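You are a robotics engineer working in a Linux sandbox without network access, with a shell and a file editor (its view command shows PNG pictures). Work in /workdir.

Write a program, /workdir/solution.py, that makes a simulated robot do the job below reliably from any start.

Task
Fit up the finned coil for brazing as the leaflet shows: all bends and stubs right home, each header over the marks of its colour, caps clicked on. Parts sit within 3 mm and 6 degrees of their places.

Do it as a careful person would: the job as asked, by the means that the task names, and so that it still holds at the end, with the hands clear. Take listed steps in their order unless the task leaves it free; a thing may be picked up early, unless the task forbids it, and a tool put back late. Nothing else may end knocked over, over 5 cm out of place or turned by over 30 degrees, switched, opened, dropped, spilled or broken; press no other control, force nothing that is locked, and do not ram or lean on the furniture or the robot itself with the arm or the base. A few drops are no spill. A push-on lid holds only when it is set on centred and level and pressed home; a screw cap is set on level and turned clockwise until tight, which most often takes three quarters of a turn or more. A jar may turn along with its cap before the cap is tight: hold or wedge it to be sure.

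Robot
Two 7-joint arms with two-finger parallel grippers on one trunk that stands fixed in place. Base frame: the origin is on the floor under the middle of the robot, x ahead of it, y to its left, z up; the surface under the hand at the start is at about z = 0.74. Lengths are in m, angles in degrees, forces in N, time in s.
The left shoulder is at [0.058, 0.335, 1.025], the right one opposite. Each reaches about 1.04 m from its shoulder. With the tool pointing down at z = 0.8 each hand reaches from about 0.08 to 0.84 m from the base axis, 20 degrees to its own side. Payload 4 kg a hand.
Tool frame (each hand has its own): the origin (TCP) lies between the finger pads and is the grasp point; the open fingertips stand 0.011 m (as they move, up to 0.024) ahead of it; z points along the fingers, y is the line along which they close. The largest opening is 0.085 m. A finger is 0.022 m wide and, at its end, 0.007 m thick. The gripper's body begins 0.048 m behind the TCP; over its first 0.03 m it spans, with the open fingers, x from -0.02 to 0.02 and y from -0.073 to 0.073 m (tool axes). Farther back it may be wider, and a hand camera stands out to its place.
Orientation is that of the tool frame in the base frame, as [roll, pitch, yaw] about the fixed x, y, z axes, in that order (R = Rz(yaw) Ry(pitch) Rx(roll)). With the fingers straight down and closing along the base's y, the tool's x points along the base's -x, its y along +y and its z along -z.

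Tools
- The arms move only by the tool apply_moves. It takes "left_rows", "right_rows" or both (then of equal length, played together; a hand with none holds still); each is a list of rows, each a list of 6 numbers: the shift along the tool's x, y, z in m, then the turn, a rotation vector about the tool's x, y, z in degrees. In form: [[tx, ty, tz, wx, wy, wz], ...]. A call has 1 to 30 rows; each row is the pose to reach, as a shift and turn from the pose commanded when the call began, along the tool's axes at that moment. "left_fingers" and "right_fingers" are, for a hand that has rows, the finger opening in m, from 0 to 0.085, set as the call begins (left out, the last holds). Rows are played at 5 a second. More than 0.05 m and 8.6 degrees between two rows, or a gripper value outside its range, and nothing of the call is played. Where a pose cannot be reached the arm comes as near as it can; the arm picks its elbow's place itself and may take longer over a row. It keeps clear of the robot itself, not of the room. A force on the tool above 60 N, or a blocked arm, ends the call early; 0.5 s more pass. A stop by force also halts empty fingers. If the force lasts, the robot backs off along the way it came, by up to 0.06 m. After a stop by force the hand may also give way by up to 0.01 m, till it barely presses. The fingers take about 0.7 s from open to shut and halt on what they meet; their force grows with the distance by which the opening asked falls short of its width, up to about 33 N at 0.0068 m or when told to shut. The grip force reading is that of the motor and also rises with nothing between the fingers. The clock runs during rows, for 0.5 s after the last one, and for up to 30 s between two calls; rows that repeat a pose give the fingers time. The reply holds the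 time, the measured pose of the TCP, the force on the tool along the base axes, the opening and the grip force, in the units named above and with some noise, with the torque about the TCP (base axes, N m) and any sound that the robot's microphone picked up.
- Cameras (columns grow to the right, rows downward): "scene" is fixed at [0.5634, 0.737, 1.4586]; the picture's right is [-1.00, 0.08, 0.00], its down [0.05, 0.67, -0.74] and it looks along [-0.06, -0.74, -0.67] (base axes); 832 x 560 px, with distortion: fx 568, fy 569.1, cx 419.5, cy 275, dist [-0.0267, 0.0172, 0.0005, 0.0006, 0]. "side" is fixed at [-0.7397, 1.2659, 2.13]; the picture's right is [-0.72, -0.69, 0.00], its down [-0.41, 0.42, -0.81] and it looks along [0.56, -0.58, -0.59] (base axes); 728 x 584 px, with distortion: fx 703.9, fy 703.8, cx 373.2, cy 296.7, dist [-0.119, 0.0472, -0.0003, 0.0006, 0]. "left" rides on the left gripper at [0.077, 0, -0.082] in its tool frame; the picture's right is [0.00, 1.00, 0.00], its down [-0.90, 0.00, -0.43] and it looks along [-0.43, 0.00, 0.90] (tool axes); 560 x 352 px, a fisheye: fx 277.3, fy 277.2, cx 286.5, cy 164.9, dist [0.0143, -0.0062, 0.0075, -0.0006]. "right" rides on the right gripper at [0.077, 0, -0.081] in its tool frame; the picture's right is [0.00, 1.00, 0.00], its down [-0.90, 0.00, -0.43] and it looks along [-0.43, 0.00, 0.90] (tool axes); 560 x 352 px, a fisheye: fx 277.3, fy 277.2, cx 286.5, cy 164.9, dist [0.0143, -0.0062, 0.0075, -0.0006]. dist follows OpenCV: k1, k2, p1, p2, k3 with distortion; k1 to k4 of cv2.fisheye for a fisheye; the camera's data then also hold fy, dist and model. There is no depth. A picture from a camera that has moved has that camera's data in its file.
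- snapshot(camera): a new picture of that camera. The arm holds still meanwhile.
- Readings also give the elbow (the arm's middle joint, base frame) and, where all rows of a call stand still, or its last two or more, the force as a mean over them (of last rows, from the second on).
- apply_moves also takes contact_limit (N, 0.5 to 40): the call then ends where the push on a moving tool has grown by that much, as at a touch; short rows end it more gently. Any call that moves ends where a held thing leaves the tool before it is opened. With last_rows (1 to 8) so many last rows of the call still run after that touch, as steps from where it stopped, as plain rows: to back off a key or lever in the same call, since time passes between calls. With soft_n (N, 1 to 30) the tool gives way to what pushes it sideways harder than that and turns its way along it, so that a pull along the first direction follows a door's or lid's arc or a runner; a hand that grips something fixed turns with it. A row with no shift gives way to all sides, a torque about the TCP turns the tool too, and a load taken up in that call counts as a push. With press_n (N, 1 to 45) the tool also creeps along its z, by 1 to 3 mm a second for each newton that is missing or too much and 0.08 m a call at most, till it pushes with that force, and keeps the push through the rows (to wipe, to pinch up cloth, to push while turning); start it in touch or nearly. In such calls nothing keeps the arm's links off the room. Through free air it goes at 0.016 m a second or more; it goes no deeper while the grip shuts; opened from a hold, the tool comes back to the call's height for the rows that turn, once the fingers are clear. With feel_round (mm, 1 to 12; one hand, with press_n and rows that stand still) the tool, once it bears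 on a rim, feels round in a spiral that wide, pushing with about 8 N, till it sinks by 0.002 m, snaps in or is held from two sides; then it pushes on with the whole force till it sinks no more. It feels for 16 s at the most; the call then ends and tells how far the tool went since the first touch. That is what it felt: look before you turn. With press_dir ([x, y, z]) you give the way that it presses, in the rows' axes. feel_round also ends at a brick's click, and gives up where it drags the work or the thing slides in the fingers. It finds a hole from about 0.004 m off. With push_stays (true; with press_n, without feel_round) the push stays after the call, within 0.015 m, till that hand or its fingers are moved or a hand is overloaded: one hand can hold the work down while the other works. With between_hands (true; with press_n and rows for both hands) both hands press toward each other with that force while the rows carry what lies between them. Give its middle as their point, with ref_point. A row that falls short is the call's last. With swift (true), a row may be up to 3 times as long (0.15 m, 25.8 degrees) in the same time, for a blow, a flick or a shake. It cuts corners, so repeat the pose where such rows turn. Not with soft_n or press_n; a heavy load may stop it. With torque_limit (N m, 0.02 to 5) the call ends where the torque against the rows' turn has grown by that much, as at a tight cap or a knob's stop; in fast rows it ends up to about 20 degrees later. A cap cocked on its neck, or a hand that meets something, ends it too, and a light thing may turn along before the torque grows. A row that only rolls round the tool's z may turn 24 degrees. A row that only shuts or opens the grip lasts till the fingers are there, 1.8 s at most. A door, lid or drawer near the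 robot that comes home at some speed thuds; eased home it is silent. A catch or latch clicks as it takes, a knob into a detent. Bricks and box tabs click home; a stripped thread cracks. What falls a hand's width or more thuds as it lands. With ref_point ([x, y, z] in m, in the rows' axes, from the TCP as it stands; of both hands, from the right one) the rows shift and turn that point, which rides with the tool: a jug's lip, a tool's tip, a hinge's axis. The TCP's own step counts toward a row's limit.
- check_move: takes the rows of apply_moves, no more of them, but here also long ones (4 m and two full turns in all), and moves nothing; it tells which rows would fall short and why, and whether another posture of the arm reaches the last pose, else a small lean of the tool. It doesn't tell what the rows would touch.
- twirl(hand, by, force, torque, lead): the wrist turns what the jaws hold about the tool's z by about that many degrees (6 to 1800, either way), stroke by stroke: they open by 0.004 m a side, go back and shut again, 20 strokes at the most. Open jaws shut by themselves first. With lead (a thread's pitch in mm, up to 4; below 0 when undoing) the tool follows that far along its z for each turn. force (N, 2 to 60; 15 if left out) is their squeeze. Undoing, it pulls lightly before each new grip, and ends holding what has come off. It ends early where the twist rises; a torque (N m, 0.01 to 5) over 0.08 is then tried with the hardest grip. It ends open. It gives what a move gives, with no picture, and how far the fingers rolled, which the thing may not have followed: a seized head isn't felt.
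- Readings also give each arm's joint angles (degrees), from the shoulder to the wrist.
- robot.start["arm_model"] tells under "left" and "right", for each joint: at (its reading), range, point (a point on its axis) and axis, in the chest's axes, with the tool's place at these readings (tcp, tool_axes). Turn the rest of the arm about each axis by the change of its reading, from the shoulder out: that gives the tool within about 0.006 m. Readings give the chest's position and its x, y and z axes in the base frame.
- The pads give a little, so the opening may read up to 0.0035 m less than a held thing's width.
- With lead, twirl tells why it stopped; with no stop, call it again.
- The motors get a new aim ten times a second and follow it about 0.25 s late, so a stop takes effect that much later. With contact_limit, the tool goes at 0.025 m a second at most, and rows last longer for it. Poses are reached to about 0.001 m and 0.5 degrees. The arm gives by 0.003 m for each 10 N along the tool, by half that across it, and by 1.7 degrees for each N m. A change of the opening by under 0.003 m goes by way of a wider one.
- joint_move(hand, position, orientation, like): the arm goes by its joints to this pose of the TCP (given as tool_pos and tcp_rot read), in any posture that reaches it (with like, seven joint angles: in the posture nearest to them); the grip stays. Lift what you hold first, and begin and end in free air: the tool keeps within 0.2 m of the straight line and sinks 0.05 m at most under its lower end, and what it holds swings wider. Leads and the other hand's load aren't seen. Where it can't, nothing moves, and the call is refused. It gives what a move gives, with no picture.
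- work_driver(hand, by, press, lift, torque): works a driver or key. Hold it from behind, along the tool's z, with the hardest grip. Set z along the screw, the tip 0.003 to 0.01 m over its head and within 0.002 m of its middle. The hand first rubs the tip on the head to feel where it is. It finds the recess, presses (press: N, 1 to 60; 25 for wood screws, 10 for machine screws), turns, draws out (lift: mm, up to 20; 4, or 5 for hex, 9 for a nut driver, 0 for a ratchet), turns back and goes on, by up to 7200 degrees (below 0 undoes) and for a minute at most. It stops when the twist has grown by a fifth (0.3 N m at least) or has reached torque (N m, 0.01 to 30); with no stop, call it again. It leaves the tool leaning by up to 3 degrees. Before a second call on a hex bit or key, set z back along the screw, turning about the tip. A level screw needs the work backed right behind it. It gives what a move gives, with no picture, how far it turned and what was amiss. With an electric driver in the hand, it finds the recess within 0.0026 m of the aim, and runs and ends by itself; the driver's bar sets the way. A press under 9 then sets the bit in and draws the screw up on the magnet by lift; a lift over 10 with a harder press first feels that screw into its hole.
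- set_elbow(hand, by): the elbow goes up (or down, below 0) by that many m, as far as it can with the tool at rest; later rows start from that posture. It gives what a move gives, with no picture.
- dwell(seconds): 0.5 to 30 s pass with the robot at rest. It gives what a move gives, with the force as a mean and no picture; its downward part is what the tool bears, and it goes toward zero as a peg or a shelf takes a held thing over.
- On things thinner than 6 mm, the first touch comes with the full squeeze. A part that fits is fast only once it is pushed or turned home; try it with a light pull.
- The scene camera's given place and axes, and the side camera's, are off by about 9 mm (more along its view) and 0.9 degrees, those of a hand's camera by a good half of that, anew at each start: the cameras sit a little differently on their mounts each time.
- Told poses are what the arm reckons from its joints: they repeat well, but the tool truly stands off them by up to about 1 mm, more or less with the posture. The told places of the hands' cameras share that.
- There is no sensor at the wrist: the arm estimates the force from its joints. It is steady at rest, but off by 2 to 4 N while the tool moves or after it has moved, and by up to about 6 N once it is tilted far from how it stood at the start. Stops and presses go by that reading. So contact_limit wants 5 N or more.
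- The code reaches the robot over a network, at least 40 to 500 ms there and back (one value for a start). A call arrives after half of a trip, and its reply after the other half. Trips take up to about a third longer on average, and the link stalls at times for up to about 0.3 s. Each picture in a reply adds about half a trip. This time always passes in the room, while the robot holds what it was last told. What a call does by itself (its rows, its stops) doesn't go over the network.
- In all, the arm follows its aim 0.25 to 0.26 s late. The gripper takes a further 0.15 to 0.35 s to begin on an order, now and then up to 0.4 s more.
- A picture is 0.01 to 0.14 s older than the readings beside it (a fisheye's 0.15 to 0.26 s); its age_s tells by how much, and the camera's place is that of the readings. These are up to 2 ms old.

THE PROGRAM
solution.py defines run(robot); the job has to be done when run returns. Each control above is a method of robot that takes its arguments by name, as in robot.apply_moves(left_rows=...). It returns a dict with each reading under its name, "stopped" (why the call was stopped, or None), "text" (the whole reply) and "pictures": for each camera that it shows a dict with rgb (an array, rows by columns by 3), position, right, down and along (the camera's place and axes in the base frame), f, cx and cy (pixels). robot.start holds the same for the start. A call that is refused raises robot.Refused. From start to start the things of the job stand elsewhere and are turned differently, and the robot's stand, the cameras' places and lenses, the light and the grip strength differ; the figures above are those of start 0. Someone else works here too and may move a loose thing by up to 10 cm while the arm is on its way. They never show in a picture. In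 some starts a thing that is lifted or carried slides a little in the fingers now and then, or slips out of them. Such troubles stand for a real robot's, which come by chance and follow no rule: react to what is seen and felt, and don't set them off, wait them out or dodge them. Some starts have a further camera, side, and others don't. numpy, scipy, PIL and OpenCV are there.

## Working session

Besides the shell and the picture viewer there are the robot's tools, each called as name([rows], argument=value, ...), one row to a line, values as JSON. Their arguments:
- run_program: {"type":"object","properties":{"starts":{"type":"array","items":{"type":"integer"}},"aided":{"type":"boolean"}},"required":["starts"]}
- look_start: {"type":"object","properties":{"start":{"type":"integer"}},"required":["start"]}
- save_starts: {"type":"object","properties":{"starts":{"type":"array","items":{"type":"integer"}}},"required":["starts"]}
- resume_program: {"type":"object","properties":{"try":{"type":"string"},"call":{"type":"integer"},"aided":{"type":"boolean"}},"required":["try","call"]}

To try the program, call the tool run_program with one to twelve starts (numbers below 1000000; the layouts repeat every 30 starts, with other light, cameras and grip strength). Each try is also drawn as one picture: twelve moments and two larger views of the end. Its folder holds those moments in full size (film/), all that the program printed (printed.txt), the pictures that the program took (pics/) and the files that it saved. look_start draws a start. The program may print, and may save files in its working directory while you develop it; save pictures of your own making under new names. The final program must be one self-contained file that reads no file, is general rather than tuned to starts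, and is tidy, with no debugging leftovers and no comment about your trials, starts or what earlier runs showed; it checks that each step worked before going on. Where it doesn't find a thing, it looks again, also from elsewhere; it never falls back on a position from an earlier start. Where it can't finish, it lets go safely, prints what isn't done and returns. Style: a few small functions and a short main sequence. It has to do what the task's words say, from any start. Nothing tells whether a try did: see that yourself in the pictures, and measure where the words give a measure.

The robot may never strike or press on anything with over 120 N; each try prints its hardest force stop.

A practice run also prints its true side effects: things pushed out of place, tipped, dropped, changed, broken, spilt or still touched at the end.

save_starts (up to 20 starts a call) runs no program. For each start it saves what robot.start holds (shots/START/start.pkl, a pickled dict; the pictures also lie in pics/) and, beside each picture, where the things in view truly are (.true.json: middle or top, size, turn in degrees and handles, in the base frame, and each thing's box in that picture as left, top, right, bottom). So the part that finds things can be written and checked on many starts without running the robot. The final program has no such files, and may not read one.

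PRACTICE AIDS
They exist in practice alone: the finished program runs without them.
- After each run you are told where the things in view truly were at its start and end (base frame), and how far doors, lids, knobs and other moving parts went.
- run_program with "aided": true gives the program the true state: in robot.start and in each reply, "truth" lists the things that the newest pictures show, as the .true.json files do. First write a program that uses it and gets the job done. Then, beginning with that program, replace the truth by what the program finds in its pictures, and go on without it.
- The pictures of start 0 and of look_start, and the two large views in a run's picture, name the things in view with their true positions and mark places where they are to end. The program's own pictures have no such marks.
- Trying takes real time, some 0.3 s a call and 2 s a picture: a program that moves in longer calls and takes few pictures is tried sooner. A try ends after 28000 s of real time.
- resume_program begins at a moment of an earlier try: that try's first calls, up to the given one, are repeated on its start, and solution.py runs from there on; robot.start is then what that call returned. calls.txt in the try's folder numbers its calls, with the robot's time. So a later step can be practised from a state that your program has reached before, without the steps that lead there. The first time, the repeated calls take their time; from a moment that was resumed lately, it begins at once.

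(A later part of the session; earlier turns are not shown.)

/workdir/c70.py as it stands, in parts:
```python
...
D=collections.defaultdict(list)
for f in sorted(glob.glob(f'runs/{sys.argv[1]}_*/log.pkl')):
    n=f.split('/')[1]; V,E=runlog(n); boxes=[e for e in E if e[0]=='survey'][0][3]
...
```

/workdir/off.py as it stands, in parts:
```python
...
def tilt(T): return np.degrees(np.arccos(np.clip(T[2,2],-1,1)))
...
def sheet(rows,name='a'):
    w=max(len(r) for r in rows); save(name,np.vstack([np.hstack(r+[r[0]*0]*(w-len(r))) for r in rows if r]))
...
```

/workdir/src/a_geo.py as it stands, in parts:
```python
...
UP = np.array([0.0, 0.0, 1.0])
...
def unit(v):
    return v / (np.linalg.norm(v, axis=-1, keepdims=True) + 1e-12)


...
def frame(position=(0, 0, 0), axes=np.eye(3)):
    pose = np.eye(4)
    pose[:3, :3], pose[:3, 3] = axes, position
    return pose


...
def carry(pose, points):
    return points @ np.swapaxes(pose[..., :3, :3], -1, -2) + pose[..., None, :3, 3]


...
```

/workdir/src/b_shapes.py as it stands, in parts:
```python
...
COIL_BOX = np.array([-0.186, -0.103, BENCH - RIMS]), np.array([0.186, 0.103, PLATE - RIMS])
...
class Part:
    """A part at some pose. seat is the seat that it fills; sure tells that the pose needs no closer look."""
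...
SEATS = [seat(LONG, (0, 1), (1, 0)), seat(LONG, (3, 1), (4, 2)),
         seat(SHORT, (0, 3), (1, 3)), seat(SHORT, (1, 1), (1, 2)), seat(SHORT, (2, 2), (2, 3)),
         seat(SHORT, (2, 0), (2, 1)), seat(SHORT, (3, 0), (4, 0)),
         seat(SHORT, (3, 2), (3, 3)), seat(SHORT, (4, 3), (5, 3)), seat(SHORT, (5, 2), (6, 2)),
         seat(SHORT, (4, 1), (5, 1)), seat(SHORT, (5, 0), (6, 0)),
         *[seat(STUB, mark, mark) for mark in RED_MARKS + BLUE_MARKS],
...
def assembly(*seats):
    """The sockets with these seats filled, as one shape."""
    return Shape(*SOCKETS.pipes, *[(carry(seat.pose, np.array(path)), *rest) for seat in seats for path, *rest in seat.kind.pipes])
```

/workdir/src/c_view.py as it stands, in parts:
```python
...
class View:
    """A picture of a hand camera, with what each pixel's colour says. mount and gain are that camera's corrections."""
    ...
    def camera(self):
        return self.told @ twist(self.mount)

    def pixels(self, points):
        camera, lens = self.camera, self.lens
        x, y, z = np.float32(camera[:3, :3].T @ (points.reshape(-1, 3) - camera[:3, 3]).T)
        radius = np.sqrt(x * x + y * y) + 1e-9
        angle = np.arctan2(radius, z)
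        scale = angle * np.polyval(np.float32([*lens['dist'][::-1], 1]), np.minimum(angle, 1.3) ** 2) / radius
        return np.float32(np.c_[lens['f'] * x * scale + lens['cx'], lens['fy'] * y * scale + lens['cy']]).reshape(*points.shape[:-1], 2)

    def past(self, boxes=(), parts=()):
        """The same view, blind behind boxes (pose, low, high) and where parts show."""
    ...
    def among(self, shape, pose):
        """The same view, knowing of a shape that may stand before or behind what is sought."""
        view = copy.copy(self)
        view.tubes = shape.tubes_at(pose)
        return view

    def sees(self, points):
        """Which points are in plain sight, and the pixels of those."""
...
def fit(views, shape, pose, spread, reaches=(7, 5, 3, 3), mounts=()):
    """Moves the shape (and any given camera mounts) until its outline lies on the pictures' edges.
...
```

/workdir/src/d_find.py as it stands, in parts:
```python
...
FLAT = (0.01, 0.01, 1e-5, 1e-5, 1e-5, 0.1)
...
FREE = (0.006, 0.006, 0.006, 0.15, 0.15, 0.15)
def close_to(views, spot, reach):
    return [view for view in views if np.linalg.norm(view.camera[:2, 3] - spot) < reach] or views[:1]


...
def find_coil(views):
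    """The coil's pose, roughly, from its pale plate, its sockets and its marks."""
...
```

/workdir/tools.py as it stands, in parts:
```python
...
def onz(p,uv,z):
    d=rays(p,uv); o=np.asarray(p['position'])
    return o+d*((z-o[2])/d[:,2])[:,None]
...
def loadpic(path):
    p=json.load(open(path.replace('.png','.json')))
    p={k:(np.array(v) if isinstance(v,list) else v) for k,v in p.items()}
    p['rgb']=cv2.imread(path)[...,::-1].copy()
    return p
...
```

```bash
cd /workdir && export OMP_NUM_THREADS=1 OPENBLAS_NUM_THREADS=1 && cat > c76.py <<'EOF'
from off import *
from tools import loadpic
from multiprocessing import Pool
CAM=frame((0.077,0,-0.082),np.c_[(0,1,0),unit(np.array((-.9,0,-.43))),unit(np.array((-.43,0,.9)))])
def one(d):
    fs=sorted(glob.glob(d+'/pics/*.png'),key=lambda f:int(os.path.basename(f).split('_')[0]))[-23:]
    M={h:(np.zeros(6),np.ones(3)) for h in ('left','right')}; V=[]
    for f in fs:
        p=loadpic(f); T=frame(p['position'],np.c_[p['right'],p['down'],p['along']])@np.linalg.inv(CAM); V.append(View(p,T,.085,*M[f.split('_')[-1][:-4]]))
    C=find_coil(V); C=fit(close_to(V,C[:2,3],.4),assembly(*SEATS[:16]),C,FLAT,(8,8,6,4,3,3),[m for m,g in M.values()])[0]
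    o=os.path.basename(d); row=[]
    for s in SEATS[16:]:
        P=C@s.pose; vs=[v.past([(C,*COIL_BOX)]).among(assembly(*[x for x in SEATS if x is not s]),C) for v in close_to(V,P[:2,3],.3)]
        Q,sh=fit(vs,s.kind,P,FREE); dd=Part(s.kind,Q).heart-Part(s.kind,P).heart
        o+=f' | {s.kind.name} xy {np.hypot(*dd[:2])*1e3:.1f} z {dd[2]*1e3:+.1f} tilt {tilt(Q):.1f} ({sh:.2f})'
    for i in (16,17):
        k=SEATS[i].kind; P=C@SEATS[i].pose; c=carry(P,k.heart)[0]
        good=[v for v in V if v.sees(carry(P,np.r_[k.skin[::20],[[0,0,.08],[0,0,-.05]]]))[0].all()]
        v=max(good,key=lambda v:abs(unit(v.camera[:3,3]-c)@P[:3,1])-1.2*np.linalg.norm(v.camera[:3,3]-c))
        X,Z=np.meshgrid(np.linspace(-.1,.1,220),np.linspace(.1,-.07,187)); e=unit(v.camera[:3,3]-c); r=unit(np.cross(UP,e)); u=np.cross(e,r)
        row.append(cv2.remap(v.rgb,v.pixels(c+X[...,None]*r+(Z[...,None]-.015)*u),None,cv2.INTER_CUBIC))
    im=np.hstack(row); cv2.putText(im,os.path.basename(d)[4:],(2,14),0,.5,(255,255,0),1); return o,im
R=Pool(2).map(one,sorted(glob.glob(f'runs/{sys.argv[1]}_*')),1)
for o,_ in R: print(o)
ims=[im for _,im in R]; sheet([ims[i:i+3] for i in range(0,len(ims),3)])
EOF
python3 c76.py '03[01]'
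```

```text
030_start130 | red header xy 0.1 z +1.0 tilt 0.2 (0.72) | blue header xy 0.1 z +0.3 tilt 0.5 (0.77) | red cap xy 0.2 z -0.4 tilt 0.9 (0.67) | blue cap xy 0.5 z +0.4 tilt 5.1 (0.80)
030_start131 | red header xy 0.4 z +1.3 tilt 1.0 (0.70) | blue header xy 0.4 z +0.8 tilt 1.7 (0.75) | red cap xy 0.3 z -0.0 tilt 1.5 (0.65) | blue cap xy 0.3 z +0.1 tilt 1.0 (0.84)
030_start132 | red header xy 0.4 z +1.0 tilt 0.7 (0.75) | blue header xy 0.2 z +0.8 tilt 0.1 (0.84) | red cap xy 0.4 z -0.6 tilt 1.2 (0.65) | blue cap xy 0.3 z -0.3 tilt 1.6 (0.90)
030_start133 | red header xy 0.3 z +0.8 tilt 0.5 (0.73) | blue header xy 0.1 z +0.7 tilt 0.3 (0.79) | red cap xy 0.2 z +0.9 tilt 1.2 (0.62) | blue cap xy 0.1 z +0.3 tilt 1.4 (0.88)
030_start134 | red header xy 0.6 z +1.0 tilt 0.4 (0.74) | blue header xy 0.3 z +0.3 tilt 0.8 (0.82) | red cap xy 0.5 z -0.2 tilt 2.0 (0.74) | blue cap xy 0.4 z -0.1 tilt 0.4 (0.89)
030_start135 | red header xy 0.3 z +0.9 tilt 0.2 (0.73) | blue header xy 0.3 z +0.9 tilt 0.5 (0.80) | red cap xy 0.3 z +0.1 tilt 0.2 (0.69) | blue cap xy 0.4 z +0.4 tilt 4.0 (0.81)
031_start136 | red header xy 0.5 z +1.0 tilt 0.4 (0.69) | blue header xy 0.4 z +0.5 tilt 0.9 (0.80) | red cap xy 0.4 z +0.2 tilt 1.9 (0.53) | blue cap xy 0.6 z +0.2 tilt 1.0 (0.93)
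031_start137 | red header xy 0.4 z +0.6 tilt 0.3 (0.76) | blue header xy 0.4 z +0.8 tilt 0.1 (0.82) | red cap xy 0.3 z +0.2 tilt 0.8 (0.60) | blue cap xy 0.4 z +0.3 tilt 1.3 (0.79)
031_start138 | red header xy 2.0 z -2.5 tilt 4.0 (0.08) | blue header xy 2.2 z -2.2 tilt 4.2 (0.08) | red cap xy 2.2 z -2.9 tilt 1.4 (0.10) | blue cap xy 2.4 z +1.5 tilt 1.7 (0.11)
031_start139 | red header xy 0.3 z +1.0 tilt 0.4 (0.76) | blue header xy 0.6 z +0.5 tilt 0.1 (0.81) | red cap xy 0.4 z +0.2 tilt 1.4 (0.69) | blue cap xy 0.9 z +0.1 tilt 0.7 (0.90)
031_start140 | red header xy 0.1 z +0.9 tilt 1.7 (0.70) | blue header xy 0.3 z +0.8 tilt 0.3 (0.67) | red cap xy 0.4 z -0.3 tilt 0.9 (0.66) | blue cap xy 0.5 z +0.8 tilt 0.7 (0.68)
031_start141 | red header xy 0.6 z +0.7 tilt 0.2 (0.71) | blue header xy 0.8 z +0.7 tilt 1.7 (0.74) | red cap xy 0.5 z +0.1 tilt 0.7 (0.67) | blue cap xy 1.0 z +0.2 tilt 1.7 (0.78)
```

View /workdir/tmp/a.png

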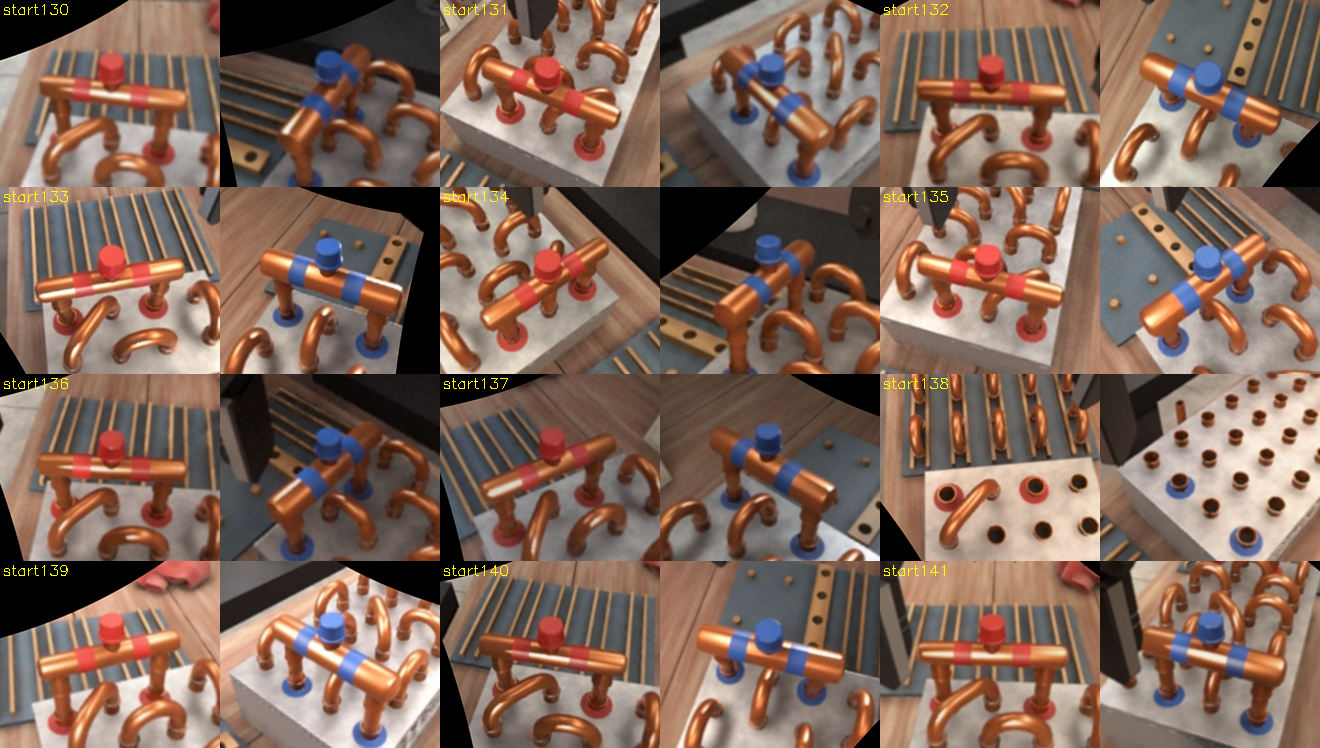

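```bash
cd /workdir; md5sum solution.py old/solution_final1.py; wc -l solution.py; ls; ls runs | tail -20; cat runs/031_start138/printed.txt; python3 c76.py '03[01]' | tail -40
```

```text
2cd608801b951bc92ad20c76e5d43cd6  solution.py
2cd608801b951bc92ad20c76e5d43cd6  old/solution_final1.py
1290 solution.py
__pycache__
build.sh
c1.py
c10.py
c11.py
c12.py
c13.py
c14.py
c15.py
c16.py
c17.py
c18.py
c19.py
c2.py
c20.py
c21.py
c22.py
c23.py
c24.py
c25.py
c26.py
c27.py
c28.py
c29.py
c3.py
c30.py
c31.py
c32.py
c33.py
c34.py
c35.py
c36.py
c37.py
c38.py
c39.py
c4.py
c40.py
c41.py
c42.py
c43.py
c44.py
c45.py
c46.py
c47.py
c48.py
c49.py
c5.py
c50.py
c51.py
c52.py
c53.py
c54.py
c55.py
c56.py
c57.py
c58.py
c59.py
c6.py
c60.py
c61.py
c62.py
c63.py
c64.py
c65.py
c66.py
c67.py
c68.py
c69.py
c7.py
c70.py
c71.py
c72.py
c73.py
c74.py
c75.py
c76.py
c8.py
c9.py
jt.py
lib0.py
off.py
old
pics
runs
s1.py
s2.py
sheet.py
shots
solution.py
src
start0
sub.py
sv
t2.py
t3.py
t4.py
t5.py
tmp
tools.py
vis0.py
zz_drop.py
zz_probe.py
028_start69
028_start72
028_start80
028_start81
029_start101
029_start93
029_start94
029_start95
030_start130
030_start131
030_start132
030_start133
030_start134
030_start135
031_start136
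031_start137
031_start138
031_start139
031_start140
031_start141
Looking again: the right arm was held up, or lost its load
Looking again: no loose long bend is in sight
Looking again: no loose long bend is in sight
Looking again: no loose long bend is in sight
Looking again: no loose long bend is in sight
Looking again: a long bend is not where it was
Looking again: no loose long bend is in sight
Looking again: no loose long bend is in sight
Looking again: no loose long bend is in sight
Looking again: no loose long bend is in sight
Looking again: no loose long bend is in sight
Looking again: no loose long bend is in sight
Not fitted: {'long bend': 1, 'short bend': 10, 'stub': 4, 'red header': 1, 'blue header': 1, 'red cap': 1, 'blue cap': 1}
030_start130 | red header xy 0.1 z +1.0 tilt 0.2 (0.72) | blue header xy 0.1 z +0.3 tilt 0.5 (0.77) | red cap xy 0.2 z -0.4 tilt 0.9 (0.67) | blue cap xy 0.5 z +0.4 tilt 5.1 (0.80)
030_start131 | red header xy 0.4 z +1.3 tilt 1.0 (0.70) | blue header xy 0.4 z +0.8 tilt 1.7 (0.75) | red cap xy 0.3 z -0.0 tilt 1.5 (0.65) | blue cap xy 0.3 z +0.1 tilt 1.0 (0.84)
030_start132 | red header xy 0.4 z +1.0 tilt 0.7 (0.75) | blue header xy 0.2 z +0.8 tilt 0.1 (0.84) | red cap xy 0.4 z -0.6 tilt 1.2 (0.65) | blue cap xy 0.3 z -0.3 tilt 1.6 (0.90)
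030_start133 | red header xy 0.3 z +0.8 tilt 0.5 (0.73) | blue header xy 0.1 z +0.7 tilt 0.3 (0.79) | red cap xy 0.2 z +0.9 tilt 1.2 (0.62) | blue cap xy 0.1 z +0.3 tilt 1.4 (0.88)
030_start134 | red header xy 0.6 z +1.0 tilt 0.4 (0.74) | blue header xy 0.3 z +0.3 tilt 0.8 (0.82) | red cap xy 0.5 z -0.2 tilt 2.0 (0.74) | blue cap xy 0.4 z -0.1 tilt 0.4 (0.89)
030_start135 | red header xy 0.3 z +0.9 tilt 0.2 (0.73) | blue header xy 0.3 z +0.9 tilt 0.5 (0.80) | red cap xy 0.3 z +0.1 tilt 0.2 (0.69) | blue cap xy 0.4 z +0.4 tilt 4.0 (0.81)
031_start136 | red header xy 0.5 z +1.0 tilt 0.4 (0.69) | blue header xy 0.4 z +0.5 tilt 0.9 (0.80) | red cap xy 0.4 z +0.2 tilt 1.9 (0.53) | blue cap xy 0.6 z +0.2 tilt 1.0 (0.93)
031_start137 | red header xy 0.4 z +0.6 tilt 0.3 (0.76) | blue header xy 0.4 z +0.8 tilt 0.1 (0.82) | red cap xy 0.3 z +0.2 tilt 0.8 (0.60) | blue cap xy 0.4 z +0.3 tilt 1.3 (0.79)
031_start138 | red header xy 2.0 z -2.5 tilt 4.0 (0.08) | blue header xy 2.2 z -2.2 tilt 4.2 (0.08) | red cap xy 2.2 z -2.9 tilt 1.4 (0.10) | blue cap xy 2.4 z +1.5 tilt 1.7 (0.11)
031_start139 | red header xy 0.3 z +1.0 tilt 0.4 (0.76) | blue header xy 0.6 z +0.5 tilt 0.1 (0.81) | red cap xy 0.4 z +0.2 tilt 1.4 (0.69) | blue cap xy 0.9 z +0.1 tilt 0.7 (0.90)
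031_start140 | red header xy 0.1 z +0.9 tilt 1.7 (0.70) | blue header xy 0.3 z +0.8 tilt 0.3 (0.67) | red cap xy 0.4 z -0.3 tilt 0.9 (0.66) | blue cap xy 0.5 z +0.8 tilt 0.7 (0.68)
031_start141 | red header xy 0.6 z +0.7 tilt 0.2 (0.71) | blue header xy 0.8 z +0.7 tilt 1.7 (0.74) | red cap xy 0.5 z +0.1 tilt 0.7 (0.67) | blue cap xy 1.0 z +0.2 tilt 1.7 (0.78)
```

```bash
cd /workdir; cat runs/031_start138/calls.txt | cut -c1-260 | head -150; ls runs/031_start138 runs/031_start138/film
```

```text
1 1.4 s apply_moves
2 13.5 s joint_move
3 14.8 s apply_moves
4 19.4 s joint_move
5 20.3 s apply_moves
6 21.7 s joint_move
7 23.1 s joint_move
8 24.5 s joint_move
9 25.9 s joint_move
10 27.8 s joint_move
11 28.7 s apply_moves
12 28.9 s snapshot
13 29.9 s apply_moves
14 31.4 s joint_move
15 32.7 s joint_move
16 34.1 s joint_move
17 35.5 s joint_move
18 36.4 s apply_moves
19 36.6 s snapshot
20 37.6 s apply_moves
21 39.0 s joint_move
22 40.4 s joint_move
23 41.3 s apply_moves
24 41.5 s snapshot
25 42.5 s apply_moves
26 43.9 s joint_move
27 45.2 s joint_move
28 46.7 s joint_move
29 47.6 s apply_moves
30 47.8 s snapshot
31 48.9 s apply_moves
32 52.0 s joint_move
33 55.2 s joint_move
34 56.1 s apply_moves
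35 56.3 s snapshot
36 57.3 s apply_moves
37 58.8 s joint_move
38 60.4 s joint_move
39 62.0 s joint_move
40 62.8 s apply_moves
41 63.0 s snapshot
42 64.0 s apply_moves
43 65.5 s joint_move
44 67.0 s joint_move
45 68.5 s joint_move
46 69.9 s joint_move
47 70.8 s apply_moves
48 71.0 s snapshot
49 72.0 s apply_moves
50 74.6 s joint_move
51 75.5 s apply_moves
52 75.7 s snapshot
53 76.7 s apply_moves
54 78.4 s joint_move
55 80.1 s joint_move
56 81.9 s joint_move
57 82.8 s apply_moves
58 82.9 s snapshot
59 83.9 s apply_moves
60 85.3 s joint_move
61 86.8 s joint_move
62 88.3 s joint_move
63 89.2 s apply_moves
64 89.4 s snapshot
65 90.4 s apply_moves
66 91.9 s joint_move
67 93.6 s joint_move
68 95.1 s joint_move
69 96.0 s apply_moves
70 96.2 s snapshot
71 97.2 s apply_moves
72 99.6 s joint_move
73 101.9 s joint_move
74 104.2 s joint_move
75 106.5 s joint_move
76 107.3 s apply_moves
77 108.3 s apply_moves
78 109.7 s joint_move
79 111.1 s joint_move
80 112.5 s joint_move
81 114.2 s joint_move
82 116.2 s joint_move
83 117.1 s apply_moves
84 117.3 s snapshot
85 118.3 s apply_moves
86 119.7 s joint_move
87 121.1 s joint_move
88 122.5 s joint_move
89 123.9 s joint_move
90 124.8 s apply_moves
91 125.0 s snapshot
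92 126.0 s apply_moves
93 127.4 s joint_move
94 128.8 s joint_move
95 129.7 s apply_moves
96 129.9 s snapshot
97 130.9 s apply_moves
98 132.2 s joint_move
99 133.6 s joint_move
100 135.2 s joint_move
101 136.0 s apply_moves
102 136.2 s snapshot
103 137.2 s apply_moves
104 140.4 s joint_move
105 143.6 s joint_move
106 144.5 s apply_moves
107 144.7 s snapshot
108 145.7 s apply_moves
109 147.2 s joint_move
110 149.0 s joint_move
111 150.5 s joint_move
112 151.4 s apply_moves
113 151.6 s snapshot
114 152.6 s apply_moves
115 154.3 s joint_move
116 155.7 s joint_move
117 157.2 s joint_move
118 158.7 s joint_move
119 159.6 s apply_moves
120 159.8 s snapshot
121 160.8 s apply_moves
122 163.4 s joint_move
123 164.3 s apply_moves
124 164.5 s snapshot
125 165.5 s apply_moves
126 167.2 s joint_move
127 168.9 s joint_move
128 170.5 s joint_move
129 171.4 s apply_moves
130 171.6 s snapshot
131 172.6 s apply_moves
132 173.9 s joint_move
133 175.3 s joint_move
134 177.4 s joint_move
135 179.1 s apply_moves
136 179.2 s snapshot
137 180.2 s apply_moves
138 181.8 s joint_move
139 183.4 s joint_move
140 184.3 s apply_moves
141 184.5 s snapshot
142 185.5 s apply_moves
143 187.2 s joint_move
144 188.9 s joint_move
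145 190.7 s joint_move
146 191.7 s apply_moves
147 191.8 s snapshot
148 208.9 s apply_moves
149 211.3 s joint_move
150 213.6 s joint_move
runs/031_start138:
calls.txt
film
film.png
pics
printed.txt
solution.py

runs/031_start138/film:
00_0s.png
01_75s.png
02_151s.png
03_303s.png
04_599s.png
05_821s.png
06_1127s.png
07_1542s.png
08_2111s.png
09_2485s.png
10_2901s.png
11_3289s.png
```

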